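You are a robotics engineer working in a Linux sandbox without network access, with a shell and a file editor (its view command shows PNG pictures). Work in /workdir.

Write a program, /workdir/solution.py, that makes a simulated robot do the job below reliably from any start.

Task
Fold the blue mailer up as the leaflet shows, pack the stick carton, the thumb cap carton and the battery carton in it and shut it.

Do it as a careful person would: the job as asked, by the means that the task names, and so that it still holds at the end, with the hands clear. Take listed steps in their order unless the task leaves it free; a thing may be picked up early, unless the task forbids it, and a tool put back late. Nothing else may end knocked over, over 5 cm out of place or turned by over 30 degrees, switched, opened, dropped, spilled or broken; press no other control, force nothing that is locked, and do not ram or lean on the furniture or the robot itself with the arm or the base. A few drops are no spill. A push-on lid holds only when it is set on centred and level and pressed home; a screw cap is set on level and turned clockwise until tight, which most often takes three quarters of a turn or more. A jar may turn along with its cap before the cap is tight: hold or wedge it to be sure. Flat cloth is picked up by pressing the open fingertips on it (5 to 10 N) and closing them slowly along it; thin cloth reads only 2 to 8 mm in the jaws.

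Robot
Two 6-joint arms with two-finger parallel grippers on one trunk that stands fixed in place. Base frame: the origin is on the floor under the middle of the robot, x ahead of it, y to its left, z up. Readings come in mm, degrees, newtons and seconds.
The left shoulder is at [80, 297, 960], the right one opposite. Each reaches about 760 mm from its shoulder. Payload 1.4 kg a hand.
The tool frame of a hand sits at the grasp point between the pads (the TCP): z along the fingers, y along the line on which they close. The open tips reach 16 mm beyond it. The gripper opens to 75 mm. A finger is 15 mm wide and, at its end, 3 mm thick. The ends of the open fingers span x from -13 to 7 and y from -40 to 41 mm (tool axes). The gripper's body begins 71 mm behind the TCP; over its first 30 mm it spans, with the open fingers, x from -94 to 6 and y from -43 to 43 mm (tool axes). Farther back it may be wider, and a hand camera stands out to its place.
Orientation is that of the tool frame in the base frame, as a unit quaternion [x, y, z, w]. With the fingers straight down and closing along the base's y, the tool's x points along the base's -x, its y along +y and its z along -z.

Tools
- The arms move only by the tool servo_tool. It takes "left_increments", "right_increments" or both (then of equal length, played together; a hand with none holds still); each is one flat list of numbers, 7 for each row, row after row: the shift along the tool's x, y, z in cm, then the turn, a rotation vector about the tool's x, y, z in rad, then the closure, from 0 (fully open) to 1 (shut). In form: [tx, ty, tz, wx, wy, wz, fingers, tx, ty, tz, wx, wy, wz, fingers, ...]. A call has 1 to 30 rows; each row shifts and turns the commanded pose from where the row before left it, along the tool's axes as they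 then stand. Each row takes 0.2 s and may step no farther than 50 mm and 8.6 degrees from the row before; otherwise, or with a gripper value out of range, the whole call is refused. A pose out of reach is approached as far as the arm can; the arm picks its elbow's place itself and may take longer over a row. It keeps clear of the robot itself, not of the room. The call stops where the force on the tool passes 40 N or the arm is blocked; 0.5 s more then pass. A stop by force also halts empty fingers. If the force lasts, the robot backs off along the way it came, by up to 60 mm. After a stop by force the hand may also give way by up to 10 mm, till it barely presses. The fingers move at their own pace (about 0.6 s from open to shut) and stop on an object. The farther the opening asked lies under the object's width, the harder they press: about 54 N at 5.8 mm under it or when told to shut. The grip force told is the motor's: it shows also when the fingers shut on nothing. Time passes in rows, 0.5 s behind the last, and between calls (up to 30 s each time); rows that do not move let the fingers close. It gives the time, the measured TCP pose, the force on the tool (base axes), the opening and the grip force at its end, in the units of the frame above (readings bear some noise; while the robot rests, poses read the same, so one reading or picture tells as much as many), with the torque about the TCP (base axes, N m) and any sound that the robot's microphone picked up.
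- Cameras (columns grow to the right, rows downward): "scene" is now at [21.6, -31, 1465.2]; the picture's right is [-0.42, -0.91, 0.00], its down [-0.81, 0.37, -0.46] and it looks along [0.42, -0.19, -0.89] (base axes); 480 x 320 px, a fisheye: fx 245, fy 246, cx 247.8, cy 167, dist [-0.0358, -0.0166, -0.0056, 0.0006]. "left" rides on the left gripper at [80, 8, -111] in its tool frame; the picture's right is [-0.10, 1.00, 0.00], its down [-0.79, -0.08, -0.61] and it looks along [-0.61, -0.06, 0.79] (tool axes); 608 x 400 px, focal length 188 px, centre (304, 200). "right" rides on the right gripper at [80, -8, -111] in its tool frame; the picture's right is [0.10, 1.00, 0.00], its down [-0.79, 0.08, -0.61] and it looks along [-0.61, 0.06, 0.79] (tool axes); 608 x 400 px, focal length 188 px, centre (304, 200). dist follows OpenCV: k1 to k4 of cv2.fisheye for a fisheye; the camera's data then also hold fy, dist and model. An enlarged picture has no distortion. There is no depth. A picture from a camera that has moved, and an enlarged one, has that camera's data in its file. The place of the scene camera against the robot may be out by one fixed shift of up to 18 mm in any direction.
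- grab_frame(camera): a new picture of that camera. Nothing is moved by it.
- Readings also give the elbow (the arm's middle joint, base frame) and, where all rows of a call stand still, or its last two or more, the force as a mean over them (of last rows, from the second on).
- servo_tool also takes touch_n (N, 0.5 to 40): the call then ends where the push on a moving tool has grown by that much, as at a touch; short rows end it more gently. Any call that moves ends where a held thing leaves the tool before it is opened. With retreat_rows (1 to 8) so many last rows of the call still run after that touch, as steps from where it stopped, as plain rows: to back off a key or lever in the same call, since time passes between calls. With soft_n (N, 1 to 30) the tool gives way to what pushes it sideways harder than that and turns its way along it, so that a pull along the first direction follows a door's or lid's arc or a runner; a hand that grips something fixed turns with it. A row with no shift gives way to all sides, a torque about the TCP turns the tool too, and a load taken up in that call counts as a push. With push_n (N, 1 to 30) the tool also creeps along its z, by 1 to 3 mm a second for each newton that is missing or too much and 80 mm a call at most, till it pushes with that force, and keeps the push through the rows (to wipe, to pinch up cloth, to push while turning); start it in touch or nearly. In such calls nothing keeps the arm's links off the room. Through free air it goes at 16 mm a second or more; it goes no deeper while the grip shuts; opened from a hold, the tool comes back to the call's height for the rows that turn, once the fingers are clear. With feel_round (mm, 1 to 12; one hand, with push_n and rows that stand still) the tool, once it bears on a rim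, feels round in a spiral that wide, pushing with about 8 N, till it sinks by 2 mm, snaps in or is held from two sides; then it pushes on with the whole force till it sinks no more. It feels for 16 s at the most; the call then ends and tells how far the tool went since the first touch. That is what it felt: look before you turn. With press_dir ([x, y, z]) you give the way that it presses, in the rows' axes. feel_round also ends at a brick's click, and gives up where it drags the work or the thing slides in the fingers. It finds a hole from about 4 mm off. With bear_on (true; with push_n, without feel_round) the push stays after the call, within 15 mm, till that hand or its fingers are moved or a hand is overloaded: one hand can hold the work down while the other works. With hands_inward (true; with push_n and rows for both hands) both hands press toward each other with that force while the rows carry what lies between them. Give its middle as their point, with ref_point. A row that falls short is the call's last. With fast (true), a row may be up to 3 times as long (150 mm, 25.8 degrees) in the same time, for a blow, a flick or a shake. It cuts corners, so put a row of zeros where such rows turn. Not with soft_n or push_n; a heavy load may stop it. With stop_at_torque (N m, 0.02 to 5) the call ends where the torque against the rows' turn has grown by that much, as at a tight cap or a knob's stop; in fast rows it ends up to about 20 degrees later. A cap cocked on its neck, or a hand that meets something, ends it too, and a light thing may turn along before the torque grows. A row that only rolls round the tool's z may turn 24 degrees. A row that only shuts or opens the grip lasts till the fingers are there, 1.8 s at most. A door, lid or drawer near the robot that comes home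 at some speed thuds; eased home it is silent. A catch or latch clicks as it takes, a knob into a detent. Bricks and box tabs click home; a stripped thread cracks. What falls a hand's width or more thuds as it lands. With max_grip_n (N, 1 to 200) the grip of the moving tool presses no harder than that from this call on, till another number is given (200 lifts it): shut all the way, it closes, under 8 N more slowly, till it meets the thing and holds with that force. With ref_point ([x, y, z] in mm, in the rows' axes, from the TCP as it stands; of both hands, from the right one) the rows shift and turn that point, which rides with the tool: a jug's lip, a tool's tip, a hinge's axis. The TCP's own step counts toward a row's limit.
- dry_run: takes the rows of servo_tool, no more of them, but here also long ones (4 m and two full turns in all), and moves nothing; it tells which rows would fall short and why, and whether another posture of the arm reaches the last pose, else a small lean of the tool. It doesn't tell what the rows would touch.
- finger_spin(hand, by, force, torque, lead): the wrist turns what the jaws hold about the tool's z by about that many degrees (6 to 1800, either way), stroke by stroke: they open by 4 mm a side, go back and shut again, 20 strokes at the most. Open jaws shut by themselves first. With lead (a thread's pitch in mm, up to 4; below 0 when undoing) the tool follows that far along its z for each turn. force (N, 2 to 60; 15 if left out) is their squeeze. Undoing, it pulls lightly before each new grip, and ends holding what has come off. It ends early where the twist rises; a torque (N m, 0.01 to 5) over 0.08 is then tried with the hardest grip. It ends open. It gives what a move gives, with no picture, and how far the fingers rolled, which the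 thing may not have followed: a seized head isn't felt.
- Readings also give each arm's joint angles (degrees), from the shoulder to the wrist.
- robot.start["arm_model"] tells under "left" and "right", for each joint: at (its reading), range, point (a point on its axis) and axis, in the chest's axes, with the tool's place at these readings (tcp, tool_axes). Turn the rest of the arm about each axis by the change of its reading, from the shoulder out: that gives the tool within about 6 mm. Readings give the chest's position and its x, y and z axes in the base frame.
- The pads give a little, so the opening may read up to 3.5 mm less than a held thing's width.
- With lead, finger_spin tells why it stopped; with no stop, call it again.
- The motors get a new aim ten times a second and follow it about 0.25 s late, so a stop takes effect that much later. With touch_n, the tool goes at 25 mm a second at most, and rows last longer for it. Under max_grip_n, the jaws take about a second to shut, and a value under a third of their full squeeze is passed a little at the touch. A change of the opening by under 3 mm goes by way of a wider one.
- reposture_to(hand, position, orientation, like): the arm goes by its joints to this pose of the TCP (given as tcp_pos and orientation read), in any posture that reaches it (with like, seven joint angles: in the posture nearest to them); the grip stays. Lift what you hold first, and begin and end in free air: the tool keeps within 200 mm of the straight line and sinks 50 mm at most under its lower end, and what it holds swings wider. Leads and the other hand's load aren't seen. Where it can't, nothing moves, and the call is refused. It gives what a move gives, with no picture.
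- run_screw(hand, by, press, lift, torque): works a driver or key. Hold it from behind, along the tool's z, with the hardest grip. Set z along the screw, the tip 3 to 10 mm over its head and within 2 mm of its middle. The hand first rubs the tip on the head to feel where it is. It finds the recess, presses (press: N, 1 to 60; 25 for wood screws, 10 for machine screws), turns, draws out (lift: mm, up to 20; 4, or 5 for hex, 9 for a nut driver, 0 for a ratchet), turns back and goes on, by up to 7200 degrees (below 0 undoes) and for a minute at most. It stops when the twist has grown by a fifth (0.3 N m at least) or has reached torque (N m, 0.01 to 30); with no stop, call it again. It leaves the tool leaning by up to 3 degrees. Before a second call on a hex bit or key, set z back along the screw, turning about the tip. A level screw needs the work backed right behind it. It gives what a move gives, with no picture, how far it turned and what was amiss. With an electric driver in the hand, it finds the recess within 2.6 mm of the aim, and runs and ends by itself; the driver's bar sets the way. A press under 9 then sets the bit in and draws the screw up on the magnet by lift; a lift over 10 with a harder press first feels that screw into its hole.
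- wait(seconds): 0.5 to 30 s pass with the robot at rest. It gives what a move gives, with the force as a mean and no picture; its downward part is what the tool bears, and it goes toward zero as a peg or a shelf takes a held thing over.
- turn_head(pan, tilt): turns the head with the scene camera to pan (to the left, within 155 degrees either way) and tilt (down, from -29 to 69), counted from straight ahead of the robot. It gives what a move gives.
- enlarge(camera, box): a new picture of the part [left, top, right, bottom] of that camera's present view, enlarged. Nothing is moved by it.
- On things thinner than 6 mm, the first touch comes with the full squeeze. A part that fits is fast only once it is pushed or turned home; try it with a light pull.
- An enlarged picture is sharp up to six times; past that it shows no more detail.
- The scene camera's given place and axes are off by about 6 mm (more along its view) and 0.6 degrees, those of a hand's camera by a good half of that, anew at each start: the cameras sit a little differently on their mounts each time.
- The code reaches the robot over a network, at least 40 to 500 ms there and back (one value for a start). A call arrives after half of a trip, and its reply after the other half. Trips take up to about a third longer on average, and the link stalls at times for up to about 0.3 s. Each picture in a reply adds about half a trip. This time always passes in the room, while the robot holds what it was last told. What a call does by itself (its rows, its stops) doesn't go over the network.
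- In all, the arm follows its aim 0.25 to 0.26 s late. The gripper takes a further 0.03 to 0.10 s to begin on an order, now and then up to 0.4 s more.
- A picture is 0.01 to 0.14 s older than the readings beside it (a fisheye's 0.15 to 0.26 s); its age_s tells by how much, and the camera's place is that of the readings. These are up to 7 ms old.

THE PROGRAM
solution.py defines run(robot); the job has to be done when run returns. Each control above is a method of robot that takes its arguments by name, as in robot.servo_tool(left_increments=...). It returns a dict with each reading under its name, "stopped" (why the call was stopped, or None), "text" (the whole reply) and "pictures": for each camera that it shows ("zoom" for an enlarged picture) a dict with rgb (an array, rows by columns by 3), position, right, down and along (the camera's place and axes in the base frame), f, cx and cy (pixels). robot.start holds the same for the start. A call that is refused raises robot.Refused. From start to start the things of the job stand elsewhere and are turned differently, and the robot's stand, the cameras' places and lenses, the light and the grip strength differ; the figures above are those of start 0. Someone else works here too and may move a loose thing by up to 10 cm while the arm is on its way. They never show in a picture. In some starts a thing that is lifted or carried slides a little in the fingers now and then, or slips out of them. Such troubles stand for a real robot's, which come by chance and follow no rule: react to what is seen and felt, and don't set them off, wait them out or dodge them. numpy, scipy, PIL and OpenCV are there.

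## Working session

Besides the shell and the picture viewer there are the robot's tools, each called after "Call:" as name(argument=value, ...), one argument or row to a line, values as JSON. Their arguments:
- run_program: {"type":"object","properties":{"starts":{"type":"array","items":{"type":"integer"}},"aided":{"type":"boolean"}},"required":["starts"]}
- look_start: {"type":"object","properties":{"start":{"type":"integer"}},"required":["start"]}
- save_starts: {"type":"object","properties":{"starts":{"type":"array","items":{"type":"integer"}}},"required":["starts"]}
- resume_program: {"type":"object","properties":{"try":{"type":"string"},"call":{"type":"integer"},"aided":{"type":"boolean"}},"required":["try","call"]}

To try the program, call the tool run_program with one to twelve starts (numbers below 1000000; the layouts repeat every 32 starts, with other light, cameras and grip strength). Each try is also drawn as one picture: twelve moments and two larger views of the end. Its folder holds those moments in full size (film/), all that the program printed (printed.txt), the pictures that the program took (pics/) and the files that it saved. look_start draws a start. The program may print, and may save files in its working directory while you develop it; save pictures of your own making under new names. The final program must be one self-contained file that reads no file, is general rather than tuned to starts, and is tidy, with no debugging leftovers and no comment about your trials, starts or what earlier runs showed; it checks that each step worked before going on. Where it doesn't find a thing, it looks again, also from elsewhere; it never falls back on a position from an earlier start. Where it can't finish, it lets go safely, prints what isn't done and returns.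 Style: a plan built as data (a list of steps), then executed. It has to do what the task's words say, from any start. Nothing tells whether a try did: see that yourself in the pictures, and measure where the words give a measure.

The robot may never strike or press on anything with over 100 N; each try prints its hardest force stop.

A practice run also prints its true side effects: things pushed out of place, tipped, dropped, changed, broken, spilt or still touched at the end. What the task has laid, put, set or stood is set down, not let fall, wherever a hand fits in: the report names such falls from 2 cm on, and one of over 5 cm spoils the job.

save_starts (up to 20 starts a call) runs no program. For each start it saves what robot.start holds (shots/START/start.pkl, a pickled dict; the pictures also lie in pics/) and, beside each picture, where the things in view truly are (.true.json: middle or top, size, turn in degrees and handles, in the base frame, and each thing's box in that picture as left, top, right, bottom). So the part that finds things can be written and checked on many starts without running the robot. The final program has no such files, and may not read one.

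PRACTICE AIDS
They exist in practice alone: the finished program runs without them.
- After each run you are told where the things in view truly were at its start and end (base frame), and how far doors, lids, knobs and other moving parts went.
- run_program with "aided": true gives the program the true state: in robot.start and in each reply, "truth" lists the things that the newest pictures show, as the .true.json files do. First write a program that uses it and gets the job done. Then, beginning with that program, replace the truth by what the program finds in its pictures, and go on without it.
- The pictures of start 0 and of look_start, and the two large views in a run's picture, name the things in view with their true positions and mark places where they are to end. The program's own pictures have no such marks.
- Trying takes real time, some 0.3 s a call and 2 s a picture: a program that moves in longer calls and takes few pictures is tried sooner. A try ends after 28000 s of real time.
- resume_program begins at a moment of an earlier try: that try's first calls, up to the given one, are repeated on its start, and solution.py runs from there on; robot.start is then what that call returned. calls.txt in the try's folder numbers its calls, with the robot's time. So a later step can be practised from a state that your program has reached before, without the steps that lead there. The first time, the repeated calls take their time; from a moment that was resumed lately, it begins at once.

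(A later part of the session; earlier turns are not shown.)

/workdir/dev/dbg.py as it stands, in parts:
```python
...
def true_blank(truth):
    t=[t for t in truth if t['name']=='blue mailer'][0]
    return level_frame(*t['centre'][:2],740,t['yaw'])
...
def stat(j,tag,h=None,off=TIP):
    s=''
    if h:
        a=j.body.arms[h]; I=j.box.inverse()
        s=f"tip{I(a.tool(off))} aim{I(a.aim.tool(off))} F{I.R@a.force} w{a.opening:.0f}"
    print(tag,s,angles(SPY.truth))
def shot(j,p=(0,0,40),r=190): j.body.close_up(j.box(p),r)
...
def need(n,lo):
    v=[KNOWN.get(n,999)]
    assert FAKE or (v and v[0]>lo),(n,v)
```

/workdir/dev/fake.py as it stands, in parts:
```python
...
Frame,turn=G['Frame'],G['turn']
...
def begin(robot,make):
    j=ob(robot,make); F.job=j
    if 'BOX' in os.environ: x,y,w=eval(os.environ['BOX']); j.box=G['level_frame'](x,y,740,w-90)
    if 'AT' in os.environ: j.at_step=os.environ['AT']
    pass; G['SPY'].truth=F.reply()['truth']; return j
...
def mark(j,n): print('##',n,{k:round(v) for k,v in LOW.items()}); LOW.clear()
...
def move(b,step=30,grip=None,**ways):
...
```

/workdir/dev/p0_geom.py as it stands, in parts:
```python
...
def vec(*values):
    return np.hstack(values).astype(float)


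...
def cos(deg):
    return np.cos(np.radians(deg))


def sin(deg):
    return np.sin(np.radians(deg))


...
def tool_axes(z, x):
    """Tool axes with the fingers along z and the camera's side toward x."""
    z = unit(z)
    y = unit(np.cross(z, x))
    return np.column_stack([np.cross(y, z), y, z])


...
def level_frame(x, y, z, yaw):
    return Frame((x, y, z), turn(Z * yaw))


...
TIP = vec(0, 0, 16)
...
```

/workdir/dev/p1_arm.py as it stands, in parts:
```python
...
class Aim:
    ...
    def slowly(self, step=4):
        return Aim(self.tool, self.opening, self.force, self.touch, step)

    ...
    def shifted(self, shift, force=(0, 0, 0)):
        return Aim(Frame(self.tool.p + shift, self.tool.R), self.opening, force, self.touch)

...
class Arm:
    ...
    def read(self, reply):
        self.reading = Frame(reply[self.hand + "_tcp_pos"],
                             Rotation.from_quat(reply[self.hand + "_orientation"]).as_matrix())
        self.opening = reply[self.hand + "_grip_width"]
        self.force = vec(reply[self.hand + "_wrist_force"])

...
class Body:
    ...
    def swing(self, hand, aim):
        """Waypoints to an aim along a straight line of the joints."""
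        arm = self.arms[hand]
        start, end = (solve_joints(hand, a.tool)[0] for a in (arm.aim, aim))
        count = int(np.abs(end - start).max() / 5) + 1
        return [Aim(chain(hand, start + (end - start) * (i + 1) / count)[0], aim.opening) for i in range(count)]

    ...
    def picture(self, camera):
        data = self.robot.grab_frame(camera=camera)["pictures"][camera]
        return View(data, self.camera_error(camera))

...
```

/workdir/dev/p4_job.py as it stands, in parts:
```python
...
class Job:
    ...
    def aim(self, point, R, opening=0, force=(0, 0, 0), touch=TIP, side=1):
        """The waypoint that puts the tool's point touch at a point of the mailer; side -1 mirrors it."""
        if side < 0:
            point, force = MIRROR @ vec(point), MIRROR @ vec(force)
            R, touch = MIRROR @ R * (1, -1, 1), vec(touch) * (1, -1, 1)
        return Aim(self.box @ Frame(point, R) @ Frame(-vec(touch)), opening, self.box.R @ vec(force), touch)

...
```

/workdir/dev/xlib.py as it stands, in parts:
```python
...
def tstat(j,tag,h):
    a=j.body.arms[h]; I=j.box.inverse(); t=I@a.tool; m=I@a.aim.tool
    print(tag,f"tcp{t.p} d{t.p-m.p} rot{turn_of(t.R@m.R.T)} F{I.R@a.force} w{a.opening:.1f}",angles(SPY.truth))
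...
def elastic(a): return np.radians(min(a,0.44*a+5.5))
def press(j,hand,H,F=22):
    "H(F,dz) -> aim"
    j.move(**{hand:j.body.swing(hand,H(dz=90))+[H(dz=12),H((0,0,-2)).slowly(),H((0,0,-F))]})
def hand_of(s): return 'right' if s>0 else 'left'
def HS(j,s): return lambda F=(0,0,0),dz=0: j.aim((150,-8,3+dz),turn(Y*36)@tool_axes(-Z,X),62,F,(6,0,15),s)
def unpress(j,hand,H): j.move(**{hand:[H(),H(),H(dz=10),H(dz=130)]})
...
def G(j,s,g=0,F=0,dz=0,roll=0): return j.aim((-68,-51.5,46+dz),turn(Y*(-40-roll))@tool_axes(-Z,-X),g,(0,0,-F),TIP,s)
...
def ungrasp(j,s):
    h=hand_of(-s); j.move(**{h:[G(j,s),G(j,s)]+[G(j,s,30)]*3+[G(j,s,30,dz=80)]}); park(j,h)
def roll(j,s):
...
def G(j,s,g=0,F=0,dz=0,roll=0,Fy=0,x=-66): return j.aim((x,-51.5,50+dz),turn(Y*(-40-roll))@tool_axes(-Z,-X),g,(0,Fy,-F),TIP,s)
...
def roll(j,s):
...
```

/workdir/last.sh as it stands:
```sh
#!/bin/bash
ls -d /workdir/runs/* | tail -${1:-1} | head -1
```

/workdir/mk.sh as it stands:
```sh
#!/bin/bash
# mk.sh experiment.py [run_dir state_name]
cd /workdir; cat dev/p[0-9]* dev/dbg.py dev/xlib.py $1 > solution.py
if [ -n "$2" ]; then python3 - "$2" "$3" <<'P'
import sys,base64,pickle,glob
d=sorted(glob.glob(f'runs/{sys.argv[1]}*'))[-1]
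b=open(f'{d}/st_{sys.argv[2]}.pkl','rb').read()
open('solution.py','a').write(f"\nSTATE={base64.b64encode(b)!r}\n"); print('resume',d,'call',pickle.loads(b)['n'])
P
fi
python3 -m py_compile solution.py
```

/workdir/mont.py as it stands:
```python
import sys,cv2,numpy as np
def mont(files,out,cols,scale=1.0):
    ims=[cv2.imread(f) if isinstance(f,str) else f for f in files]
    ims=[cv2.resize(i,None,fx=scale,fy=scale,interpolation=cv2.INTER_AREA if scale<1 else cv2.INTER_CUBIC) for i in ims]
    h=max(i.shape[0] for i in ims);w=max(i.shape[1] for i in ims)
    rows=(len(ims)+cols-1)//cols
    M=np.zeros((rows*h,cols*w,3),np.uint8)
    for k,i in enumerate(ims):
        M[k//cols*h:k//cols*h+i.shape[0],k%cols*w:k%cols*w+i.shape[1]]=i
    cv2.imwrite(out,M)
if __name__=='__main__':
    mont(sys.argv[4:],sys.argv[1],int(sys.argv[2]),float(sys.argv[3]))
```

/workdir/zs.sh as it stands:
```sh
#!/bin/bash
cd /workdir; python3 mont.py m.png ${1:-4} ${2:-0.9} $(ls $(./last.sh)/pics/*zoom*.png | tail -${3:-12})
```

```bash
cd /workdir && cat > dev/x18.py <<'E'
def back_push(j,s,top,a0=65,wait=8):
    b=j.body; h=hand_of(s)
    def Q(a,F=0,gap=0,x=60):
        u=vec(0,cos(a),sin(a)); n=vec(0,sin(a),-cos(a))
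        R=turn(Z*np.interp(a,(60,100,150),(8,4,0)))@turn(Y*np.interp(a,(90,150),(62,52)))@tool_axes(-Z,-Y)
        return j.aim(vec(x,51.5,1.5)+54*u+(np.interp(a,(90,150),(8.5,6))+gap)*n,R,0,-F*n,TIP,s)
    j.move(**{h:b.swing(h,Q(a0,gap=25,x=175).shifted(Z*40))+[Q(a0,gap=25,x=165),Q(a0,gap=25),Q(a0)]}); stat(j,'behind',h)
    A=list(range(a0+5,top+1,5)); F=[0.8+0.28*np.radians(max(0,a-a0))/.054+np.interp(a,(130,155),(0,5)) for a in A]
    j.move(**{h:[Q(a,f) for a,f in zip(A,F)]}); b.robot.wait(seconds=wait); shot(j,(20*s,20,60),160); stat(j,f'to {top}',h)
    A=list(range(top-5,79,-10))
    j.move(**{h:[Q(a,max(0,(a-85)/12)) for a in A]+[Q(80,gap=20),Q(80,gap=20,x=165)]}); shot(j); stat(j,'free',h)
def ear(j,s,e,top=155,wall=86):
    b=j.body; h=hand_of(s)
    def Q(a,F=0,gap=0):
        u=vec(cos(a),-e*sin(a),0); n=vec(sin(a),e*cos(a),0)
        if e>0: R=turn(Z*np.interp(a,(-30,60,150),(8,-5,-35)))@turn(Y*52)@tool_axes(-Z,-Y); d=np.interp(a,(0,90,150),(8,3,7))
        else: R=turn(Z*np.interp(a,(0,90,150),(-32,-15,8)))@turn(Y*45)@tool_axes(-Z,X); d=np.interp(a,(0,90,150),(6,6,8))
        W=turn(X*(wall-90+np.interp(a,(-10,30,90,150),(0,10,8,-6)))) if e>0 else np.eye(3)
        return j.aim(vec(85,51.5*e,1.5)+W@(vec(0,0,20)+35*u+(d+gap)*n),R,0,-F*W@n,TIP,s)
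    a0=-5
    out=j.box.R@vec(50*s,0,35)
    j.move(**{h:b.swing(h,Q(a0,gap=14).shifted(out))+[Q(a0,gap=14).shifted(out),Q(a0,gap=14),Q(a0)]})
    A=list(range(a0+5,top+1,5))
    j.move(**{h:[Q(a,0.5+0.1*elastic(a-a0)/.035) for a in A]}); b.robot.wait(seconds=4); shot(j,(70*s,0,40),120); stat(j,f'to {top}',h)
    j.move(**{h:[Q(a,(a-90)/20) for a in range(top-5,89,-10)]+[Q(85,gap=15),Q(85,gap=15).shifted(out*(1,1,2))]}); shot(j); stat(j,'free',h)
def recatch(j,s,a0=40):
    b=j.body; h=hand_of(-s); R0=turn(Y*-40)@tool_axes(-Z,-X); sg=np.sign(R0[1,1])
    def P(a,g=56,F=(0,0,0),dz=0): return j.aim((-66,-53-70*cos(a),dz+70*sin(a)-20),R0,g,F,(0,-sg*max(g,3)/2,16),s)
    j.move(**{h:b.swing(h,P(a0,dz=70))+[P(a0,dz=20),P(a0).slowly(8)]+[P(a,F=(0,3,0)) for a in range(a0+5,91,5)]+[P(90,g,F=(0,3,0)) for g in (40,30,20,10,0,0,0)]+[G(j,s,0,12)]}); tstat(j,'pinch',h)
def run(robot):
    j=begin(robot,Job); b=j.body
    def done(n): j.box=true_blank(SPY.truth); mark(j,n); j.at_step=n
    if j.at_step=='bw':
        press(j,'right',HS(j,1),20)
        old=lambda *a,**k:G(j,1,*a,roll=-12,x=-30,**k)
        j.move(left=[old(),old(),old(50),old(50),old(50).shifted(j.box.R@vec(0,-25,0)),old(50,dz=80).shifted(j.box.R@vec(0,-25,0))]); shot(j); stat(j,'let go')
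        press(j,'left',HS(j,-1),20); unpress(j,'right',HS(j,1))
        back_push(j,1,155); done('bw2'); need('BW',74)
    if j.at_step=='bw2':
        ear(j,1,1,wall=KNOWN.get('BW',85)); done('be'); need('RBE',68)
    if j.at_step=='be':
        press(j,'right',HS(j,1),20); unpress(j,'left',HS(j,-1)); recatch(j,1); unpress(j,'right',HS(j,1))
        ear(j,1,-1,145); done('fe'); need('RFE',68)
    if j.at_step=='fe':
        roll(j,1); done('rolled')
E
./mk.sh dev/x18.py 055 bw && python3 dev/fake.py 2>&1 | grep -E '!!|##|Error|Trace' | head -40
```

```text
resume runs/055_start11 call 90
## bw2 {'rm': 22, 'rc': 84, 'lm': 31, 'lc': 97}
## be {'rm': 27, 'rc': 99}
## fe {'rm': 18, 'rc': 33, 'lm': 30, 'lc': 93}
## under {'lm': 44, 'lc': 99, 'rm': 28, 'rc': 40}
## prelock {'rm': 28, 'rc': 51}
## rolled {'rm': 15, 'rc': 68}
```

Call:
resume_program(
  try="055_start11",
  call=90,
  aided=true,
)

```text
start 11: the program crashed; ended at 340 s after 29 calls; force stops 0; side effects: spares box front is still touched; picture: runs/061_start11/film.png
truly, at the start (base frame, mm): blue mailer middle [407.0, 59.0, 741.0], turned -83.0 degrees; stick carton middle [381.0, -243.0, 748.0], turned 163.0 degrees; blue mailer inside top [411.0, 59.0, 743.0], turned -83.0 degrees; thumb cap carton middle [583.0, -174.0, 748.0], turned 2.0 degrees; battery carton middle [354.0, -139.0, 748.0], turned -106.0 degrees; blue mailer front wall middle [321.0, 48.0, 741.0], turned to 0.0 degrees (shut 90.0, open 0.0); blue mailer right front ear middle [336.0, -59.0, 741.0], turned to -0.0 degrees (shut 90.0, open 0.0); blue mailer left front ear middle [308.0, 155.0, 741.0], turned to -0.0 degrees (shut 90.0, open 0.0); blue mailer right inner wall middle [432.0, -140.0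, 741.0], turned to -0.0 degrees (shut 90.0, open 0.0); blue mailer right wall top middle [428.0, -103.0, 741.0], turned to -0.0 degrees (shut 90.0, open 0.0); blue mailer right outer wall middle [423.0, -64.0, 741.0], turned to -0.0 degrees (shut 90.0, open 0.0); blue mailer left outer wall middle [391.0, 182.0, 741.0], turned to -0.0 degrees (shut 90.0, open 0.0); blue mailer left wall top middle [386.0, 220.0, 741.0], turned to -0.0 degrees (shut 90.0, open 0.0); blue mailer back wall middle [493.0, 70.0, 741.0], turned to -0.0 degrees (shut 90.0, open 0.0); blue mailer right back ear middle [505.0, -37.0, 741.0], turned to 0.0 degrees (shut 90.0, open 0.0); blue mailer left inner wall middle [381.0, 258.0, 741.0], turned to -0.0 degrees (shut 90.0, open 0.0)
truly, at the end (base frame, mm): blue mailer middle [356.0, 65.0, 741.0], turned -107.0 degrees; stick carton middle [381.0, -243.0, 748.0], turned 163.0 degrees; blue mailer inside top [360.0, 64.0, 743.0], turned -107.0 degrees; thumb cap carton middle [583.0, -174.0, 748.0], turned 2.0 degrees; battery carton middle [499.0, -279.0, 748.0], turned 178.0 degrees; blue mailer left front ear middle [337.0, 184.0, 775.0], turned to 0.3 degrees (shut 90.0, open 0.0); blue mailer right front ear middle [274.0, -22.0, 775.0], turned to 0.2 degrees (shut 90.0, open 0.0); blue mailer front wall middle [305.0, 81.0, 777.0], turned to 87.9 degrees (shut 90.0, open 0.0); blue mailer left outer wall middle [392.0, 184.0, 742.0], turned to 0.0 degrees (shut 90.0, open 0.0); blue mailer right wall top middle [308.0, -90.0, 742.0], turned to 1.2 degrees (shut 90.0, open 0.0); blue mailer right inner wall middle [297.0, -127.0, 743.0], turned to 0.2 degrees (shut 90.0, open 0.0); blue mailer right outer wall middle [319.0, -53.0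, 742.0], turned to -0.0 degrees (shut 90.0, open 0.0); blue mailer left back ear middle [451.0, 149.0, 772.0], turned to 0.1 degrees (shut 90.0, open 0.0); blue mailer right back ear middle [374.0, -31.0, 782.0], turned to 86.1 degrees (shut 90.0, open 0.0); blue mailer back wall middle [420.0, 46.0, 774.0], turned to 64.9 degrees (shut 90.0, open 0.0); blue mailer left inner wall middle [415.0, 257.0, 742.0], turned to -0.0 degrees (shut 90.0, open 0.0)
truly, parts that move: blue mailer front wall turns from 90 (shut) to 0 (open) degrees: 0 at the start, 0 to 89.7 on the way, 87.9 at the end; blue mailer right front ear turns from 90 (shut) to 0 (open) degrees: -0 at the start, -0 to 0.3 on the way, 0.2 at the end; blue mailer left front ear turns from 90 (shut) to 0 (open) degrees: -0 at the start, -0 to 0.3 on the way, 0.3 at the end; blue mailer right inner wall turns from 90 (shut) to 0 (open) degrees: -0 at the start, -0 to 0.2 on the way, 0.2 at the end; blue mailer right wall top turns from 90 (shut) to 0 (open) degrees: -0 at the start, -0 to 1.5 on the way, 1.2 at the end; blue mailer right outer wall turns from 90 (shut) to 0 (open) degrees: -0 at the start, -0.2 to 0.5 on the way, -0 at the end; blue mailer left outer wall turns from 90 (shut) to 0 (open) degrees: -0 at the start, -0.1 to 0.1 on the way, 0 at the end; blue mailer left wall top turns from 90 (shut) to 0 (open) degrees: -0 at the start, -0 to 1.2 on the way, 1.2 at the end
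let go  M(392,64,742) -92 t0 BW=68 FW=48 RLW=1 RWT=1
behind tip[60.2 81.  44.6] aim[60.  82.  46.8] F[-0.1  4.9 -1.3] w0 M(392,64,742) -92 t0 BW=74 LWT=1 RLW=2 RWT=1
to 155 tip[75.8 -1.7  0.5] aim[60.   5.1 29.8] F[3.6 6.6 7.1] w0 M(351,65,742) -106 t0 BW=83 LLW=-1 Lid=-1 RLW=1
free tip[166.1  88.5  49.2] aim[165.   88.9  49.7] F[-1.3 -3.3  1.7] w0 M(351,66,742) -106 t0 BW=81 FW=47 LLW=-1 LWT=1 RLW=1
## bw2 call 101 M(351,66,742) -106 t0 BW=81 FW=47 LLW=-1 LWT=1 RLW=1
to 155 tip[56.8 51.1 31.5] aim[56.2 36.4 26.4] F[ 2.5 -1.9  1.6] w0 M(351,65,742) -106 t0 BW=49 Lid=-1 RBE=148 RLW=1
free tip[156.6  16.1  90.4] aim[156.3  18.6  92.2] F[-0.9  1.4  0.9] w0 M(351,65,742) -106 t0 LWT=1 RBE=86 RLW=1
## be call 108 M(351,65,742) -106 t0 LWT=1 RBE=86 RLW=1
pinch tcp[-77.9 -48.2  59.5] d[-1.6  3.3 -2.8] rot[ 2.1  0.8 -1.1] F[-2.1  1.6  7.2] w2.7 M(355,65,742) -108 t0 BW=65 FW=88 LWT=1 RBE=86 RWT=2
STOPPED ["right hand out of reach, approached as far as the arm can: row 7 (row 7: the arm would meet the robot's body; short by 7.0 mm and 2.0 degrees)"]
STOPPED ["right hand out of reach, approached as far as the arm can: row 1 (row 1: the arm would meet the robot's body; short by 25.0 mm and 4.0 degrees)"]
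to 145 tip[153.6 -51.1  75.3] aim[153.6 -51.1  75.3] F[-1.4  0.5  0.1] w0 M(356,65,741) -107 t0 BW=65 FW=88 RBE=86 RWT=1
STOPPED ["right hand out of reach, approached as far as the arm can: row 1 (row 1: the arm would meet the robot's body; short by 23.0 mm and 6.0 degrees)"]
free tip[152.3 -50.9  75.6] aim[152.3 -50.9  75.6] F[-0.5  0.2  0.3] w0 M(356,65,741) -107 t0 BW=65 FW=88 RBE=86 RWT=1
## fe call 119 M(356,65,741) -107 t0 BW=65 FW=88 RBE=86 RWT=1
Traceback (most recent call last):
  File "solution.py", line 931, in run
    ear(j,1,-1,145); done('fe'); need('RFE',68)
                                 ~~~~^^^^^^^^^^
  File "solution.py", line 578, in need
    assert FAKE or (v and v[0]>lo),(n,v)
           ^^^^^^^^^^^^^^^^^^^^^^^
AssertionError: ('RFE', [0.2])
```

```bash
cd /workdir && python3 - <<'P'
s=open('dev/x18.py').read()
open('dev/xlib.py','a').write(s[:s.index('def run(robot)')])
open('dev/x19.py','w').write('''def run(robot):
    j=begin(robot,Job); b=j.body; s=1; h='right'; mv=lambda w,**k:j.move(**{h:w},**k)
    RR=lambda t:turn(Y*t)@turn(X*25)@tool_axes(-Z,-Y)
    def V(t,g,z,F=(-3,0,-2),close=None): return j.aim((89.7,0,z),RR(t),g if close is None else close,F,(0,-g/2,16),s)
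    mv([V(0,g,15,(-1,0,0)) for g in (26,18)]+[V(0,12,15,(0,0,0),0)]*5+[V(0,10,13,(0,0,-15),0)]*2,grip=12); tstat(j,'lock',h)
    j.move(left=[G(j,1),G(j,1)]+[G(j,1,30)]*3+[G(j,1,30,dz=80)]); tstat(j,'let go',h)
    def Q(a,F=0,gap=0,x=55):
        u=vec(0,cos(a),sin(a)); n=vec(0,sin(a),-cos(a))
        R=turn(X*(a-90)*.6)@turn(Y*42)@tool_axes(-Z,-Y)
        return j.aim(vec(x,51.5,1.5)+50*u+(8.5+gap)*n,R,0,-F*n,TIP,-1)
    j.move(left=b.swing('left',Q(66,gap=25,x=190).shifted(j.box.R@vec(0,-90,50)))+[Q(66,gap=25,x=190),Q(66,gap=25),Q(66)]); stat(j,'behind','left')
    j.move(left=[Q(a,1+(a-66)/8) for a in range(70,96,5)]); shot(j); stat(j,'pushed','left'); mark(j,'pushed')
    mv([V(0,10,13,(0,0,0),0)]*4,grip=30); tstat(j,'30',h)
    mv([V(0,10,13,(0,0,0),16)]*4+[V(0,10,13,(0,0,0),0)]*4,grip=8); tstat(j,'again',h)
    mv([V(0,10,12,(0,0,-15),0)]*3); tstat(j,'down',h)
    mv([V(0,10,12,(0,0,0),25)]*5); tstat(j,'open',h)
    j.move(left=[Q(80,gap=20)]); shot(j); stat(j,'free','left')
''')
P
./mk.sh dev/x19.py 059 prelock && python3 dev/fake.py 2>&1 | grep -E '!!|##|Error|Trace' | head -40
```

```text
resume runs/059_start11 call 116
   !! left margin -0 chest 228 at [-200.7   60.4   70.1] q [ -9.  73.  44.  88.  52. -12.]
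   !! left margin -13 chest 245 at [-200.7   82.9   57.6] q [ -8.  88.  16. 101.  51. -12.]
   !! left margin -10 chest 246 at [-200.7  105.4   45.1] q [ -8.  90.  16.  98.  51. -11.]
   !! left margin -8 chest 252 at [-173.7  105.4   45.1] q [-5. 89. 16. 96. 50. -8.]
   !! left margin -6 chest 257 at [-146.7  105.4   45.1] q [-2. 89. 16. 94. 49. -4.]
   !! left margin -4 chest 260 at [-119.7  105.4   45.1] q [ 1. 88. 16. 92. 48. -0.]
   !! left margin -1 chest 263 at [-92.7 105.4  45.1] q [ 4. 88. 16. 89. 48.  4.]
   !! left margin 0 chest 264 at [-65.7 105.4  45.1] q [ 7. 88. 16. 86. 47.  7.]
## pushed {'rm': 67, 'rc': 44, 'lm': -13, 'lc': 99}
```

```bash
cd /workdir && sed -i 's/R=turn(X\*(a-90)\*.6)@turn(Y\*42)@tool_axes(-Z,-Y)/R=turn(Z*-8)@turn(Y*58)@tool_axes(-Z,-Y)/; s/gap=25/gap=12/g; s/x=190/x=160/g' dev/x19.py && ./mk.sh dev/x19.py 059 prelock && python3 dev/fake.py 2>&1 | grep -E '!!|##|Error|Trace' | head -40
```

```text
resume runs/059_start11 call 116
## pushed {'rm': 67, 'rc': 44, 'lm': 28, 'lc': 99}
```

Call:
resume_program(
  try="059_start11",
  call=116,
  aided=true,
)

```text
start 11: the program ran to its end; ended at 356 s after 12 calls; force stops 0; side effects: spares box right side is still touched; spares box left dust is still touched; spares box left back ear is still touched; picture: runs/062_start11/film.png
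truly, at the start (base frame, mm): blue mailer middle [407.0, 59.0, 741.0], turned -83.0 degrees; stick carton middle [381.0, -243.0, 748.0], turned 163.0 degrees; blue mailer inside top [411.0, 59.0, 743.0], turned -83.0 degrees; thumb cap carton middle [583.0, -174.0, 748.0], turned 2.0 degrees; battery carton middle [354.0, -139.0, 748.0], turned -106.0 degrees; blue mailer front wall middle [321.0, 48.0, 741.0], turned to 0.0 degrees (shut 90.0, open 0.0); blue mailer right front ear middle [336.0, -59.0, 741.0], turned to -0.0 degrees (shut 90.0, open 0.0); blue mailer left front ear middle [308.0, 155.0, 741.0], turned to -0.0 degrees (shut 90.0, open 0.0); blue mailer right inner wall middle [432.0, -140.0, 741.0], turned to -0.0 degrees (shut 90.0, open 0.0); blue mailer right wall top middle [428.0, -103.0, 741.0], turned to -0.0 degrees (shut 90.0, open 0.0); blue mailer right outer wall middle [423.0, -64.0, 741.0], turned to -0.0 degrees (shut 90.0, open 0.0); blue mailer left outer wall middle [391.0, 182.0, 741.0], turned to -0.0 degrees (shut 90.0, open 0.0); blue mailer left wall top middle [386.0, 220.0, 741.0], turned to -0.0 degrees (shut 90.0, open 0.0); blue mailer back wall middle [493.0, 70.0, 741.0], turned to -0.0 degrees (shut 90.0, open 0.0); blue mailer right back ear middle [505.0, -37.0, 741.0], turned to 0.0 degrees (shut 90.0, open 0.0); blue mailer left inner wall middle [381.0, 258.0, 741.0], turned to -0.0 degrees (shut 90.0, open 0.0)
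truly, at the end (base frame, mm): blue mailer middle [395.0, 56.0, 745.0], turned -96.0 degrees; stick carton middle [381.0, -242.0, 748.0], turned 163.0 degrees; blue mailer inside top [399.0, 56.0, 747.0], turned -96.0 degrees; thumb cap carton middle [583.0, -174.0, 748.0], turned 2.0 degrees; battery carton middle [499.0, -279.0, 748.0], turned 178.0 degrees; blue mailer right outer wall middle [385.0, -33.0, 777.0], turned to 89.7 degrees (shut 90.0, open 0.0); blue mailer right inner wall middle [386.0, -27.0, 780.0], turned to 105.2 degrees (shut 90.0, open 0.0); blue mailer left back ear middle [464.0, 155.0, 784.0], turned to 13.7 degrees (shut 90.0, open 0.0); blue mailer right front ear middle [351.0, -26.0, 779.0], turned to 89.4 degrees (shut 90.0, open 0.0); blue mailer right back ear middle [427.0, -35.0, 782.0], turned to 89.4 degrees (shut 90.0, open 0.0); blue mailer right wall top middle [385.0, -32.0, 814.0], turned to 74.0 degrees (shut 90.0, open 0.0); blue mailer left lid wing middle [498.0, 144.0, 862.0], turned to 1.2 degrees (shut 90.0, open 0.0); blue mailer left outer wall middle [408.0, 179.0, 750.0], turned to -1.1 degrees (shut 90.0, open 0.0); blue mailer back wall middle [458.0, 48.0, 779.0], turned to 69.4 degrees (shut 90.0, open 0.0); blue mailer front wall middle [338.0, 61.0, 780.0], turned to 80.9 degrees (shut 90.0, open 0.0); blue mailer left wall top middle [412.0, 218.0, 751.0], turned to 0.1 degrees (shut 90.0, open 0.0)
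truly, parts that move: blue mailer front wall turns from 90 (shut) to 0 (open) degrees: 0 at the start, 0 to 89.6 on the way, 80.9 at the end; blue mailer right front ear turns from 90 (shut) to 0 (open) degrees: -0 at the start, -0 to 93.8 on the way, 89.4 at the end; blue mailer left front ear turns from 90 (shut) to 0 (open) degrees: -0 at the start, -0 to 0.3 on the way, 0.3 at the end; blue mailer right inner wall turns from 90 (shut) to 0 (open) degrees: -0 at the start, -0 to 106.8 on the way, 105.2 at the end; blue mailer right wall top turns from 90 (shut) to 0 (open) degrees: -0 at the start, -0 to 89.7 on the way, 74 at the end; blue mailer right outer wall turns from 90 (shut) to 0 (open) degrees: -0 at the start, -0 to 90.4 on the way, 89.7 at the end; blue mailer left outer wall turns from 90 (shut) to 0 (open) degrees: -0 at the start, -1.1 to 0.4 on the way, -1.1 at the end; blue mailer left wall top turns from 90 (shut) to 0 (open) degrees: -0 at the start, -0 to 0.1 on the way, 0.1 at the end
lock tcp[87.2 -9.6 18.8] d[ 2.5 -2.8 -8.7] rot[-0.9  0.   0.1] F[-1.9  2.1 10.4] w8.7 M(396,70,741) -91 t0 BW=66 FW=90 RBE=90 RFE=90 RIW=107 RLW=1 ROW=90 RWT=73
let go tcp[87.  -9.8 18.7] d[ 2.3 -3.1 -8.8] rot[-1.1  0.2 -0.1] F[-1.   0.6 11. ] w8.7 M(396,71,742) -92 t0 BW=66 FW=88 RBE=89 RFE=90 RIW=107 RLW=1 ROW=90 RWT=74
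behind tip[-73.6  92.   38.8] aim[-55.   79.6  43.7] F[-6.8  4.8 -1.7] w0 M(398,69,745) -93 t2 BW=66 FW=81 LBE=12 LLW=5 RBE=90 RFE=90 RIW=105 ROW=90 RWT=75
pushed tip[-71.8  70.4  44.4] aim[-55.   55.6  52.1] F[-8.1  8.  -2.5] w0 M(393,67,746) -91 t3 BW=69 FW=81 LBE=32 LLW=14 RBE=90 RFE=90 RIW=104 ROW=90 RWT=76
## pushed call 122 M(393,67,746) -91 t3 BW=69 FW=81 LBE=32 LLW=14 RBE=90 RFE=90 RIW=104 ROW=90 RWT=76
30 tcp[ 93.1 -15.8  23.8] d[ 8.4 -9.  -3.7] rot[-2.8 -0.7 -0.1] F[ 4.  -2.5  1.8] w9.1 M(386,63,747) -90 t3 BW=69 FW=81 LBE=31 LLW=14 RBE=90 RFE=90 RIW=104 ROW=90 RWT=76
again tcp[100.3 -17.3  23.1] d[ 15.6 -10.5  -4.4] rot[-2.8 -2.6  0.1] F[ 4.2 -2.6  1.5] w14.1 M(381,57,747) -88 t4 BW=69 FW=81 LBE=26 LLW=1 RBE=90 RFE=90 RIW=105 ROW=90 RWT=75
down tcp[100.6 -20.   19.2] d[ 15.9 -13.2  -7.3] rot[-3.4 -2.7  0.4] F[ 2.1 -1.1 13.3] w14.1 M(381,57,747) -89 t4 BW=69 FW=81 LBE=26 LLW=1 RBE=90 RFE=90 RIW=105 ROW=90 RWT=75
open tcp[104.8 -18.   22.7] d[ 20.1 -11.2  -3.8] rot[-2.8 -3.8  0.4] F[ 3.2 -1.8  3.5] w24.3 M(380,57,747) -88 t4 BW=69 FW=81 LBE=25 RBE=90 RFE=90 RIW=106 ROW=90 RWT=74
free tip[-58.8  89.1  41.6] aim[-55.   88.2  45.8] F[-0.7 -2.7  0.8] w0 M(395,56,745) -96 t2 BW=69 FW=81 LBE=14 LLW=1 LOW=-1 RBE=89 RFE=89 RIW=105 ROW=90 RWT=74
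```

```bash
cd /workdir && ls runs/062_start11 runs/062_start11/film runs/062_start11/pics | head -60; ./zs.sh 2 1.2 2
```

```text
runs/062_start11:
calls.txt
film
film.png
pics
printed.txt
solution.py
st_pushed.pkl

runs/062_start11/film:
00_328s.png
01_328s.png
02_328s.png
03_346s.png
04_346s.png
05_346s.png
06_346s.png
07_346s.png
08_346s.png
09_356s.png
10_356s.png
11_356s.png

runs/062_start11/pics:
167_zoom.json
167_zoom.png
173_zoom.json
173_zoom.png
```

View /workdir/runs/062_start11/film.png

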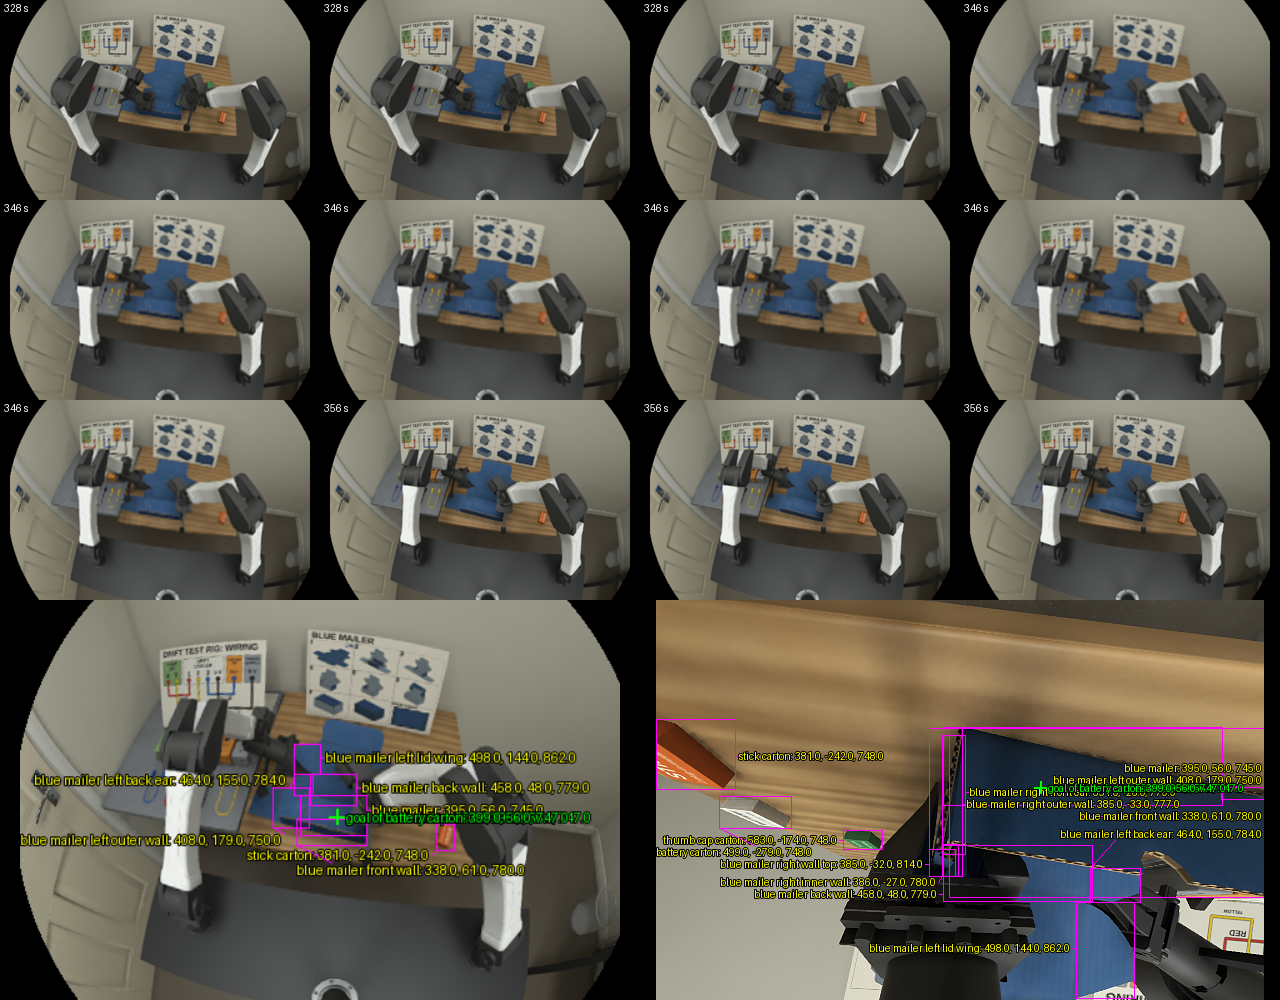

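```bash
cd /workdir && cat runs/062_start11/calls.txt | tail -14 | cut -c1-100; cat > dev/x20.py <<'E'
def run(robot):
    j=begin(robot,Job); b=j.body; s=1; h='right'; mv=lambda w,**k:j.move(**{h:w},**k)
    RR=lambda t:turn(Y*t)@turn(X*25)@tool_axes(-Z,-Y)
    def V(t,g,z,F=(-3,0,-2),close=None): return j.aim((89.7,0,z),RR(t),g if close is None else close,F,(0,-g/2,16),s)
    mv([V(0,g,15,(-1,0,0)) for g in (26,18)]+[V(0,12,15,(0,0,0),0)]*5+[V(0,10,13,(0,0,-15),0)]*2,grip=12); tstat(j,'lock',h)
    mv([V(0,10,13,(0,0,0),0)]*2+[V(0,10,13,(0,0,0),25)]*4); tstat(j,'open',h); 
    mv([V(0,10,100,(0,0,0),25)]); b.picture(h); tstat(j,'up',h); mark(j,'up')
    T=lambda z,F=0:j.aim((83,0,z),turn(Y*5)@tool_axes(-Z,X),0,(0,0,-F))
    mv([T(100),T(84),T(75,2).slowly()],grip=200); tstat(j,'touch',h)
    for F in (10,20,30): mv([T(75,F)]*3); tstat(j,f'{F} N',h)
    shot(j,(80,0,50),70)
    mv([T(75),T(110)]); tstat(j,'free',h); b.picture(h); mark(j,'rolled')
E
./mk.sh dev/x20.py 059 prelock && python3 dev/fake.py 2>&1 | grep -E '!!|##|Error|Trace' | head -40
```

```text
115 328.0 s enlarge
116 330.6 s servo_tool
117 333.5 s servo_tool
118 336.3 s servo_tool
119 343.1 s servo_tool
120 344.5 s servo_tool
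121 346.3 s servo_tool
122 346.5 s enlarge
123 348.4 s servo_tool
124 351.1 s servo_tool
125 352.7 s servo_tool
126 354.8 s servo_tool
127 355.8 s servo_tool
128 355.9 s enlarge
resume runs/059_start11 call 116
## up {'rm': 53, 'rc': 44}
## rolled {'rm': 27, 'rc': 90}
```

Call:
resume_program(
  try="059_start11",
  call=116,
  aided=true,
)

```text
start 11: the program ran to its end; ended at 349 s after 11 calls; force stops 0; side effects: spares box front is still touched; picture: runs/063_start11/film.png
truly, at the start (base frame, mm): blue mailer middle [407.0, 59.0, 741.0], turned -83.0 degrees; stick carton middle [381.0, -243.0, 748.0], turned 163.0 degrees; blue mailer inside top [411.0, 59.0, 743.0], turned -83.0 degrees; thumb cap carton middle [583.0, -174.0, 748.0], turned 2.0 degrees; battery carton middle [354.0, -139.0, 748.0], turned -106.0 degrees; blue mailer front wall middle [321.0, 48.0, 741.0], turned to 0.0 degrees (shut 90.0, open 0.0); blue mailer right front ear middle [336.0, -59.0, 741.0], turned to -0.0 degrees (shut 90.0, open 0.0); blue mailer left front ear middle [308.0, 155.0, 741.0], turned to -0.0 degrees (shut 90.0, open 0.0); blue mailer right inner wall middle [432.0, -140.0, 741.0], turned to -0.0 degrees (shut 90.0, open 0.0); blue mailer right wall top middle [428.0, -103.0, 741.0], turned to -0.0 degrees (shut 90.0, open 0.0); blue mailer right outer wall middle [423.0, -64.0, 741.0], turned to -0.0 degrees (shut 90.0, open 0.0); blue mailer left outer wall middle [391.0, 182.0, 741.0], turned to -0.0 degrees (shut 90.0, open 0.0); blue mailer left wall top middle [386.0, 220.0, 741.0], turned to -0.0 degrees (shut 90.0, open 0.0); blue mailer back wall middle [493.0, 70.0, 741.0], turned to -0.0 degrees (shut 90.0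, open 0.0); blue mailer right back ear middle [505.0, -37.0, 741.0], turned to 0.0 degrees (shut 90.0, open 0.0); blue mailer left inner wall middle [381.0, 258.0, 741.0], turned to -0.0 degrees (shut 90.0, open 0.0)
truly, at the end (base frame, mm): blue mailer middle [396.0, 70.0, 741.0], turned -91.0 degrees; stick carton middle [381.0, -242.0, 748.0], turned 163.0 degrees; blue mailer inside top [400.0, 70.0, 743.0], turned -91.0 degrees; blue mailer left front ear middle [346.0, 179.0, 775.0], turned to 0.3 degrees (shut 90.0, open 0.0); blue mailer right wall top middle [394.0, -15.0, 813.0], turned to 87.1 degrees (shut 90.0, open 0.0); blue mailer front wall middle [344.0, 71.0, 777.0], turned to 89.5 degrees (shut 90.0, open 0.0); blue mailer right inner wall middle [394.0, -11.0, 778.0], turned to 92.3 degrees (shut 90.0, open 0.0); blue mailer right outer wall middle [394.0, -18.0, 777.0], turned to 89.6 degrees (shut 90.0, open 0.0); blue mailer right front ear middle [365.0, -14.0, 776.0], turned to 89.4 degrees (shut 90.0, open 0.0); blue mailer right back ear middle [439.0, -16.0, 782.0], turned to 89.3 degrees (shut 90.0, open 0.0); blue mailer left outer wall middle [398.0, 194.0, 742.0], turned to 0.3 degrees (shut 90.0, open 0.0); blue mailer right lid wing middle [494.0, -35.0, 851.0], turned to 0.7 degrees (shut 90.0, open 0.0); blue mailer left back ear middle [463.0, 176.0, 773.0], turned to 0.1 degrees (shut 90.0, open 0.0); blue mailer lid middle [497.0, 68.0, 852.0], turned to 0.2 degrees (shut 90.0, open 0.0); blue mailer back wall middle [462.0, 69.0, 774.0], turned to 65.7 degrees (shut 90.0, open 0.0); blue mailer left inner wall middle [400.0, 271.0, 742.0], turned to -0.0 degrees (shut 90.0, open 0.0)
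truly, parts that move: blue mailer front wall turns from 90 (shut) to 0 (open) degrees: 0 at the start, 0 to 89.6 on the way, 89.5 at the end; blue mailer right front ear turns from 90 (shut) to 0 (open) degrees: -0 at the start, -0 to 93.8 on the way, 89.4 at the end; blue mailer left front ear turns from 90 (shut) to 0 (open) degrees: -0 at the start, -0 to 0.3 on the way, 0.3 at the end; blue mailer right inner wall turns from 90 (shut) to 0 (open) degrees: -0 at the start, -0 to 105.1 on the way, 92.3 at the end; blue mailer right wall top turns from 90 (shut) to 0 (open) degrees: -0 at the start, -0 to 89.7 on the way, 87.1 at the end; blue mailer right outer wall turns from 90 (shut) to 0 (open) degrees: -0 at the start, -0 to 90 on the way, 89.6 at the end; blue mailer left outer wall turns from 90 (shut) to 0 (open) degrees: -0 at the start, -0 to 0.4 on the way, 0.3 at the end; blue mailer left wall top turns from 90 (shut) to 0 (open) degrees: -0 at the start, -0 to 0.1 on the way, 0.1 at the end
lock tcp[87.2 -9.6 18.7] d[ 2.5 -2.8 -8.8] rot[-0.7  0.   0.2] F[-1.7  2.4  8.7] w9.1 M(396,70,741) -91 t0 BW=66 FW=90 RBE=90 RFE=90 RIW=105 RLW=1 ROW=90 RWT=75
open tcp[87.8 -8.9 22.3] d[ 3.1 -2.1 -5.2] rot[-0.6 -0.1 -0.2] F[ 0.2 -0.1 -0.3] w24.7 M(396,70,741) -91 t0 BW=66 FW=90 RBE=89 RFE=90 RIW=103 RLW=1 ROW=90 RWT=76
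up tcp[ 86.2  -6.6 113. ] d[ 1.5  0.1 -1.5] rot[-0.6 -0.1 -0.1] F[-0.1 -0.3 -1.4] w24.7 M(396,70,741) -91 t0 FW=90 RBE=89 RFE=90 RIW=103 RLW=1 ROW=90 RWT=76
## up call 120 M(396,70,741) -91 t0 FW=90 RBE=89 RFE=90 RIW=103 RLW=1 ROW=90 RWT=76
   >> heard: click
touch tcp[84.9 -0.9 91. ] d[ 0.5 -0.9  0. ] rot[-0.5 -0.2 -0.1] F[-1.4  2.5  6. ] w0.0 M(396,70,741) -91 t0 BW=66 FW=90 RBE=89 RFE=90 RIW=98 RLW=1 ROW=90 RWT=81
10 N tcp[84.6 -1.5 89.1] d[ 0.2 -1.5 -1.9] rot[-0.7 -0.2  0. ] F[-1.6  2.6 13.1] w0.0 M(396,70,741) -91 t0 BW=66 FW=90 RBE=89 RFE=90 RIW=94 RLW=1 ROW=90 RWT=85
20 N tcp[85.  -1.8 86.9] d[ 0.6 -1.8 -4. ] rot[-0.7 -0.4  0.1] F[-2.   0.8 19.8] w0.0 M(396,70,741) -91 t0 BW=66 FW=90 RBE=89 RFE=90 RIW=93 RLW=1 ROW=90 RWT=86
30 N tcp[87.4 -3.6 81.1] d[ 3.  -3.6 -9.8] rot[-1.1 -1.3  0.2] F[-0.9  0.6 28.5] w0.0 M(396,70,741) -91 t0 BW=66 FW=90 RBE=89 RFE=89 RIW=92 RLW=1 ROW=90 RWT=87
free tcp[ 84.5  -1.  122.7] d[ 0.2 -1.  -3.3] rot[-0.5 -0.5  0.3] F[ 1.8 -1.3 -1.1] w0.0 M(396,70,741) -91 t0 FW=90 RBE=89 RFE=89 RIW=92 RLW=1 ROW=90 RWT=87
## rolled call 127 M(396,70,741) -91 t0 BW=66 FW=90 RBE=89 RFE=89 RIW=92 RLW=1 ROW=90 RWT=87
```

```bash
cd /workdir
cat > dev/x21.py <<'E'
def W(j,s,g=0,F=0,dz=0,roll=0): return j.aim((84.8,-3,38+dz),turn(Y*roll)@turn(X*20)@tool_axes(-Z,-Y),g,(0,0,-F),TIP,s)
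def roll(j,s,H,up=35):
    b=j.body; h=hand_of(s); o=hand_of(-s); mv=lambda w,**k:j.move(**{h:w},**k)
    u=lambda a:vec(cos(a),0,sin(a))
    RR=lambda t:turn(Y*t)@turn(X*25)@tool_axes(-Z,-Y)
    def U(p,t,g=0,F=(0,0,0)): return j.aim(vec(p)-3*Y,RR(t),g,F,(0,g/2,16),s)
    def K(al,rho,r,t,g=0,F=1.5):
        be=al+rho; p=vec(88.2,0,1.5)+71.1*u(al)+6.8*u(al+rho/2)+r*u(be)+5*u(be-90)
        return U(p,t,g,F*u(be+90))
    def V(t,g,z,F=(-3,0,-2),close=None): return j.aim((89.7,0,z),RR(t),g if close is None else close,F,(0,-g/2,16),s)
    j.move(**{o:[H(),H(dz=up,roll=3).slowly(8)],h:b.swing(h,U((275,-10,70),55))}); shot(j,(130*s,0,30),150); tstat(j,'lifted',o)
    mv([U((265,-10,16),55),U((260,-10,10),55).slowly(),U((205,-5,12),55).slowly(8)])
    j.move(**{o:[H(dz=5).slowly(8),H().slowly(),H(0,12)]}); shot(j,(130*s,0,30),150); tstat(j,'lowered',o); j.box=true_blank(SPY.truth); mark(j,'under')
    mv([K(8,35,45,55),K(20,42,45,55),K(38,50,42,52),K(55,55,40,50)],step=12); shot(j,(100*s,0,50),120); stat(j,'55',h)
    mv([K(60,56,40,50,30),K(65,58,40,50,60),K(78,60,38,50,60),V(50,60,52),V(40,58,42),V(25,49,38)],step=12); shot(j,(70*s,0,50),120); tstat(j,'120',h)
    mv([V(10,38,28),V(3,34,22),V(0,34,12,(-1,0,-3))],step=12); tstat(j,'150',h); mark(j,'prelock')
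    mv([V(0,g,15,(-1,0,0)) for g in (26,18)]+[V(0,12,15,(0,0,0),0)]*5+[V(0,10,13,(0,0,-15),0)]*2,grip=12); tstat(j,'lock',h)
    mv([V(0,10,13,(0,0,0),0)]*2+[V(0,10,13,(0,0,0),25)]*4+[V(0,10,100,(0,0,0),25)]); tstat(j,'up',h)
    T=lambda z,F=0:j.aim((83,0,z),turn(Y*5)@tool_axes(-Z,X),0,(0,0,-F),TIP,s)
    mv([T(100),T(84),T(75,2).slowly(),T(75,18),T(75,18),T(75),T(110)],grip=200); shot(j,(70*s,0,50),120); tstat(j,'pressed',h)
def ear(j,s,e,top=155,wall=86):
    b=j.body; h=hand_of(s)
    def Q(a,F=0,gap=0):
        u=vec(cos(a),-e*sin(a),0); n=vec(sin(a),e*cos(a),0)
        if e>0: R=turn(Z*np.interp(a,(-30,60,150),(0,-8,-35)))@turn(Y*52)@tool_axes(-Z,-Y); d=np.interp(a,(0,90,150),(8,3,7))
        else: R=turn(Z*np.interp(a,(0,90,150),(-32,-15,8)))@turn(Y*45)@tool_axes(-Z,X); d=np.interp(a,(0,90,150),(6,6,8))
        W=turn(X*e*(wall-90))
        return j.aim(vec(85,51.5*e,1.5)+W@(vec(0,0,20)+35*u+(d+gap)*n),R,0,-F*W@n,TIP,s)
    a0=-5
    out=j.box.R@vec(50*s,0,35)
    j.move(**{h:b.swing(h,Q(a0,gap=14).shifted(out))+[Q(a0,gap=14).shifted(out),Q(a0,gap=14),Q(a0)]})
    A=list(range(a0+5,top+1,5))
    j.move(**{h:[Q(a,0.5+0.1*elastic(a-a0)/.035) for a in A]}); b.robot.wait(seconds=4); shot(j,(70*s,0,40),120); stat(j,f'to {top}',h)
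    j.move(**{h:[Q(a,(a-90)/20) for a in range(top-5,89,-10)]+[Q(85,gap=15),Q(85,gap=15).shifted(out*(1,1,2))]}); shot(j); stat(j,'free',h)
def run(robot):
    j=begin(robot,Job); b=j.body
    def done(n): j.box=true_blank(SPY.truth); mark(j,n); j.at_step=n
    if j.at_step=='rolled':
        s=1; h='right'
        def Q(a,F=0,gap=0,x=55):
            u=vec(0,cos(a),sin(a)); n=vec(0,sin(a),-cos(a))
            return j.aim(vec(x,51.5,1.5)+52*u+(8.5+gap)*n,turn(Z*6)@turn(Y*62)@tool_axes(-Z,-Y),0,-F*n,TIP,s)
        j.move(right=[b.arms[h].aim.shifted(j.box.R@vec(110,-20,0))]); j.move(right=b.swing(h,Q(66,gap=22,x=165))+[Q(66,gap=22,x=165),Q(66,gap=22),Q(66)]); stat(j,'behind',h)
        for a,F in((75,3),(82,6),(90,9),(93,12)): j.move(right=[Q(a,F)]*2,left=[G(j,1,0,20,Fy=F/2)]); stat(j,f'{F} N',h)
        j.move(right=[Q(85),Q(80,gap=20),Q(80,gap=20,x=165),Q(80,gap=20,x=165).shifted(j.box.R@vec(0,-90,60))],left=[G(j,1,0,12)]); shot(j); stat(j,'free',h); done('bw3')
    if j.at_step=='bw3':
        j.move(right=b.swing('right',W(j,1,40,dz=70))+[W(j,1,40,dz=40),W(j,1,40).slowly(10)]+[W(j,1,g) for g in(25,15,0,0,0)]+[W(j,1,0,10)],grip=200); tstat(j,'grasp','right')
        ungrasp(j,1); j.move(right=[W(j,1),W(j,1,dz=8)]); j.box=level_frame(392,-5,740,-90)
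        j.move(right=[W(j,1,dz=8).slowly(12),W(j,1,0,3).slowly()]); j.box=true_blank(SPY.truth); j.move(right=[W(j,1,0,16)]); shot(j); tstat(j,'moved','right'); done('over')
    if j.at_step=='over':
        ear(j,-1,1,150,wall=KNOWN.get('BW',85)); ear(j,-1,-1,145); done('ears'); need('LFE',68); need('LBE',68)
    if j.at_step=='ears':
        roll(j,-1,lambda *a,**k:W(j,1,*a,**k),25); done('rolled2')
E
./mk.sh dev/x21.py 063 rolled && python3 dev/fake.py 2>&1 | grep -E '!!|##|Error|Trace' | head -40
```

```text
resume runs/063_start11 call 127
## bw3 {'rm': 21, 'rc': 99, 'lm': 44, 'lc': 99}
## over {'rm': 29, 'rc': 50, 'lm': 12, 'lc': 99}
## ears {'lm': 14, 'lc': 46}
## under {'rm': 60, 'rc': 57, 'lm': 30, 'lc': 57}
## prelock {'lm': 35, 'lc': 68}
## rolled2 {'lm': 28, 'lc': 49}
```

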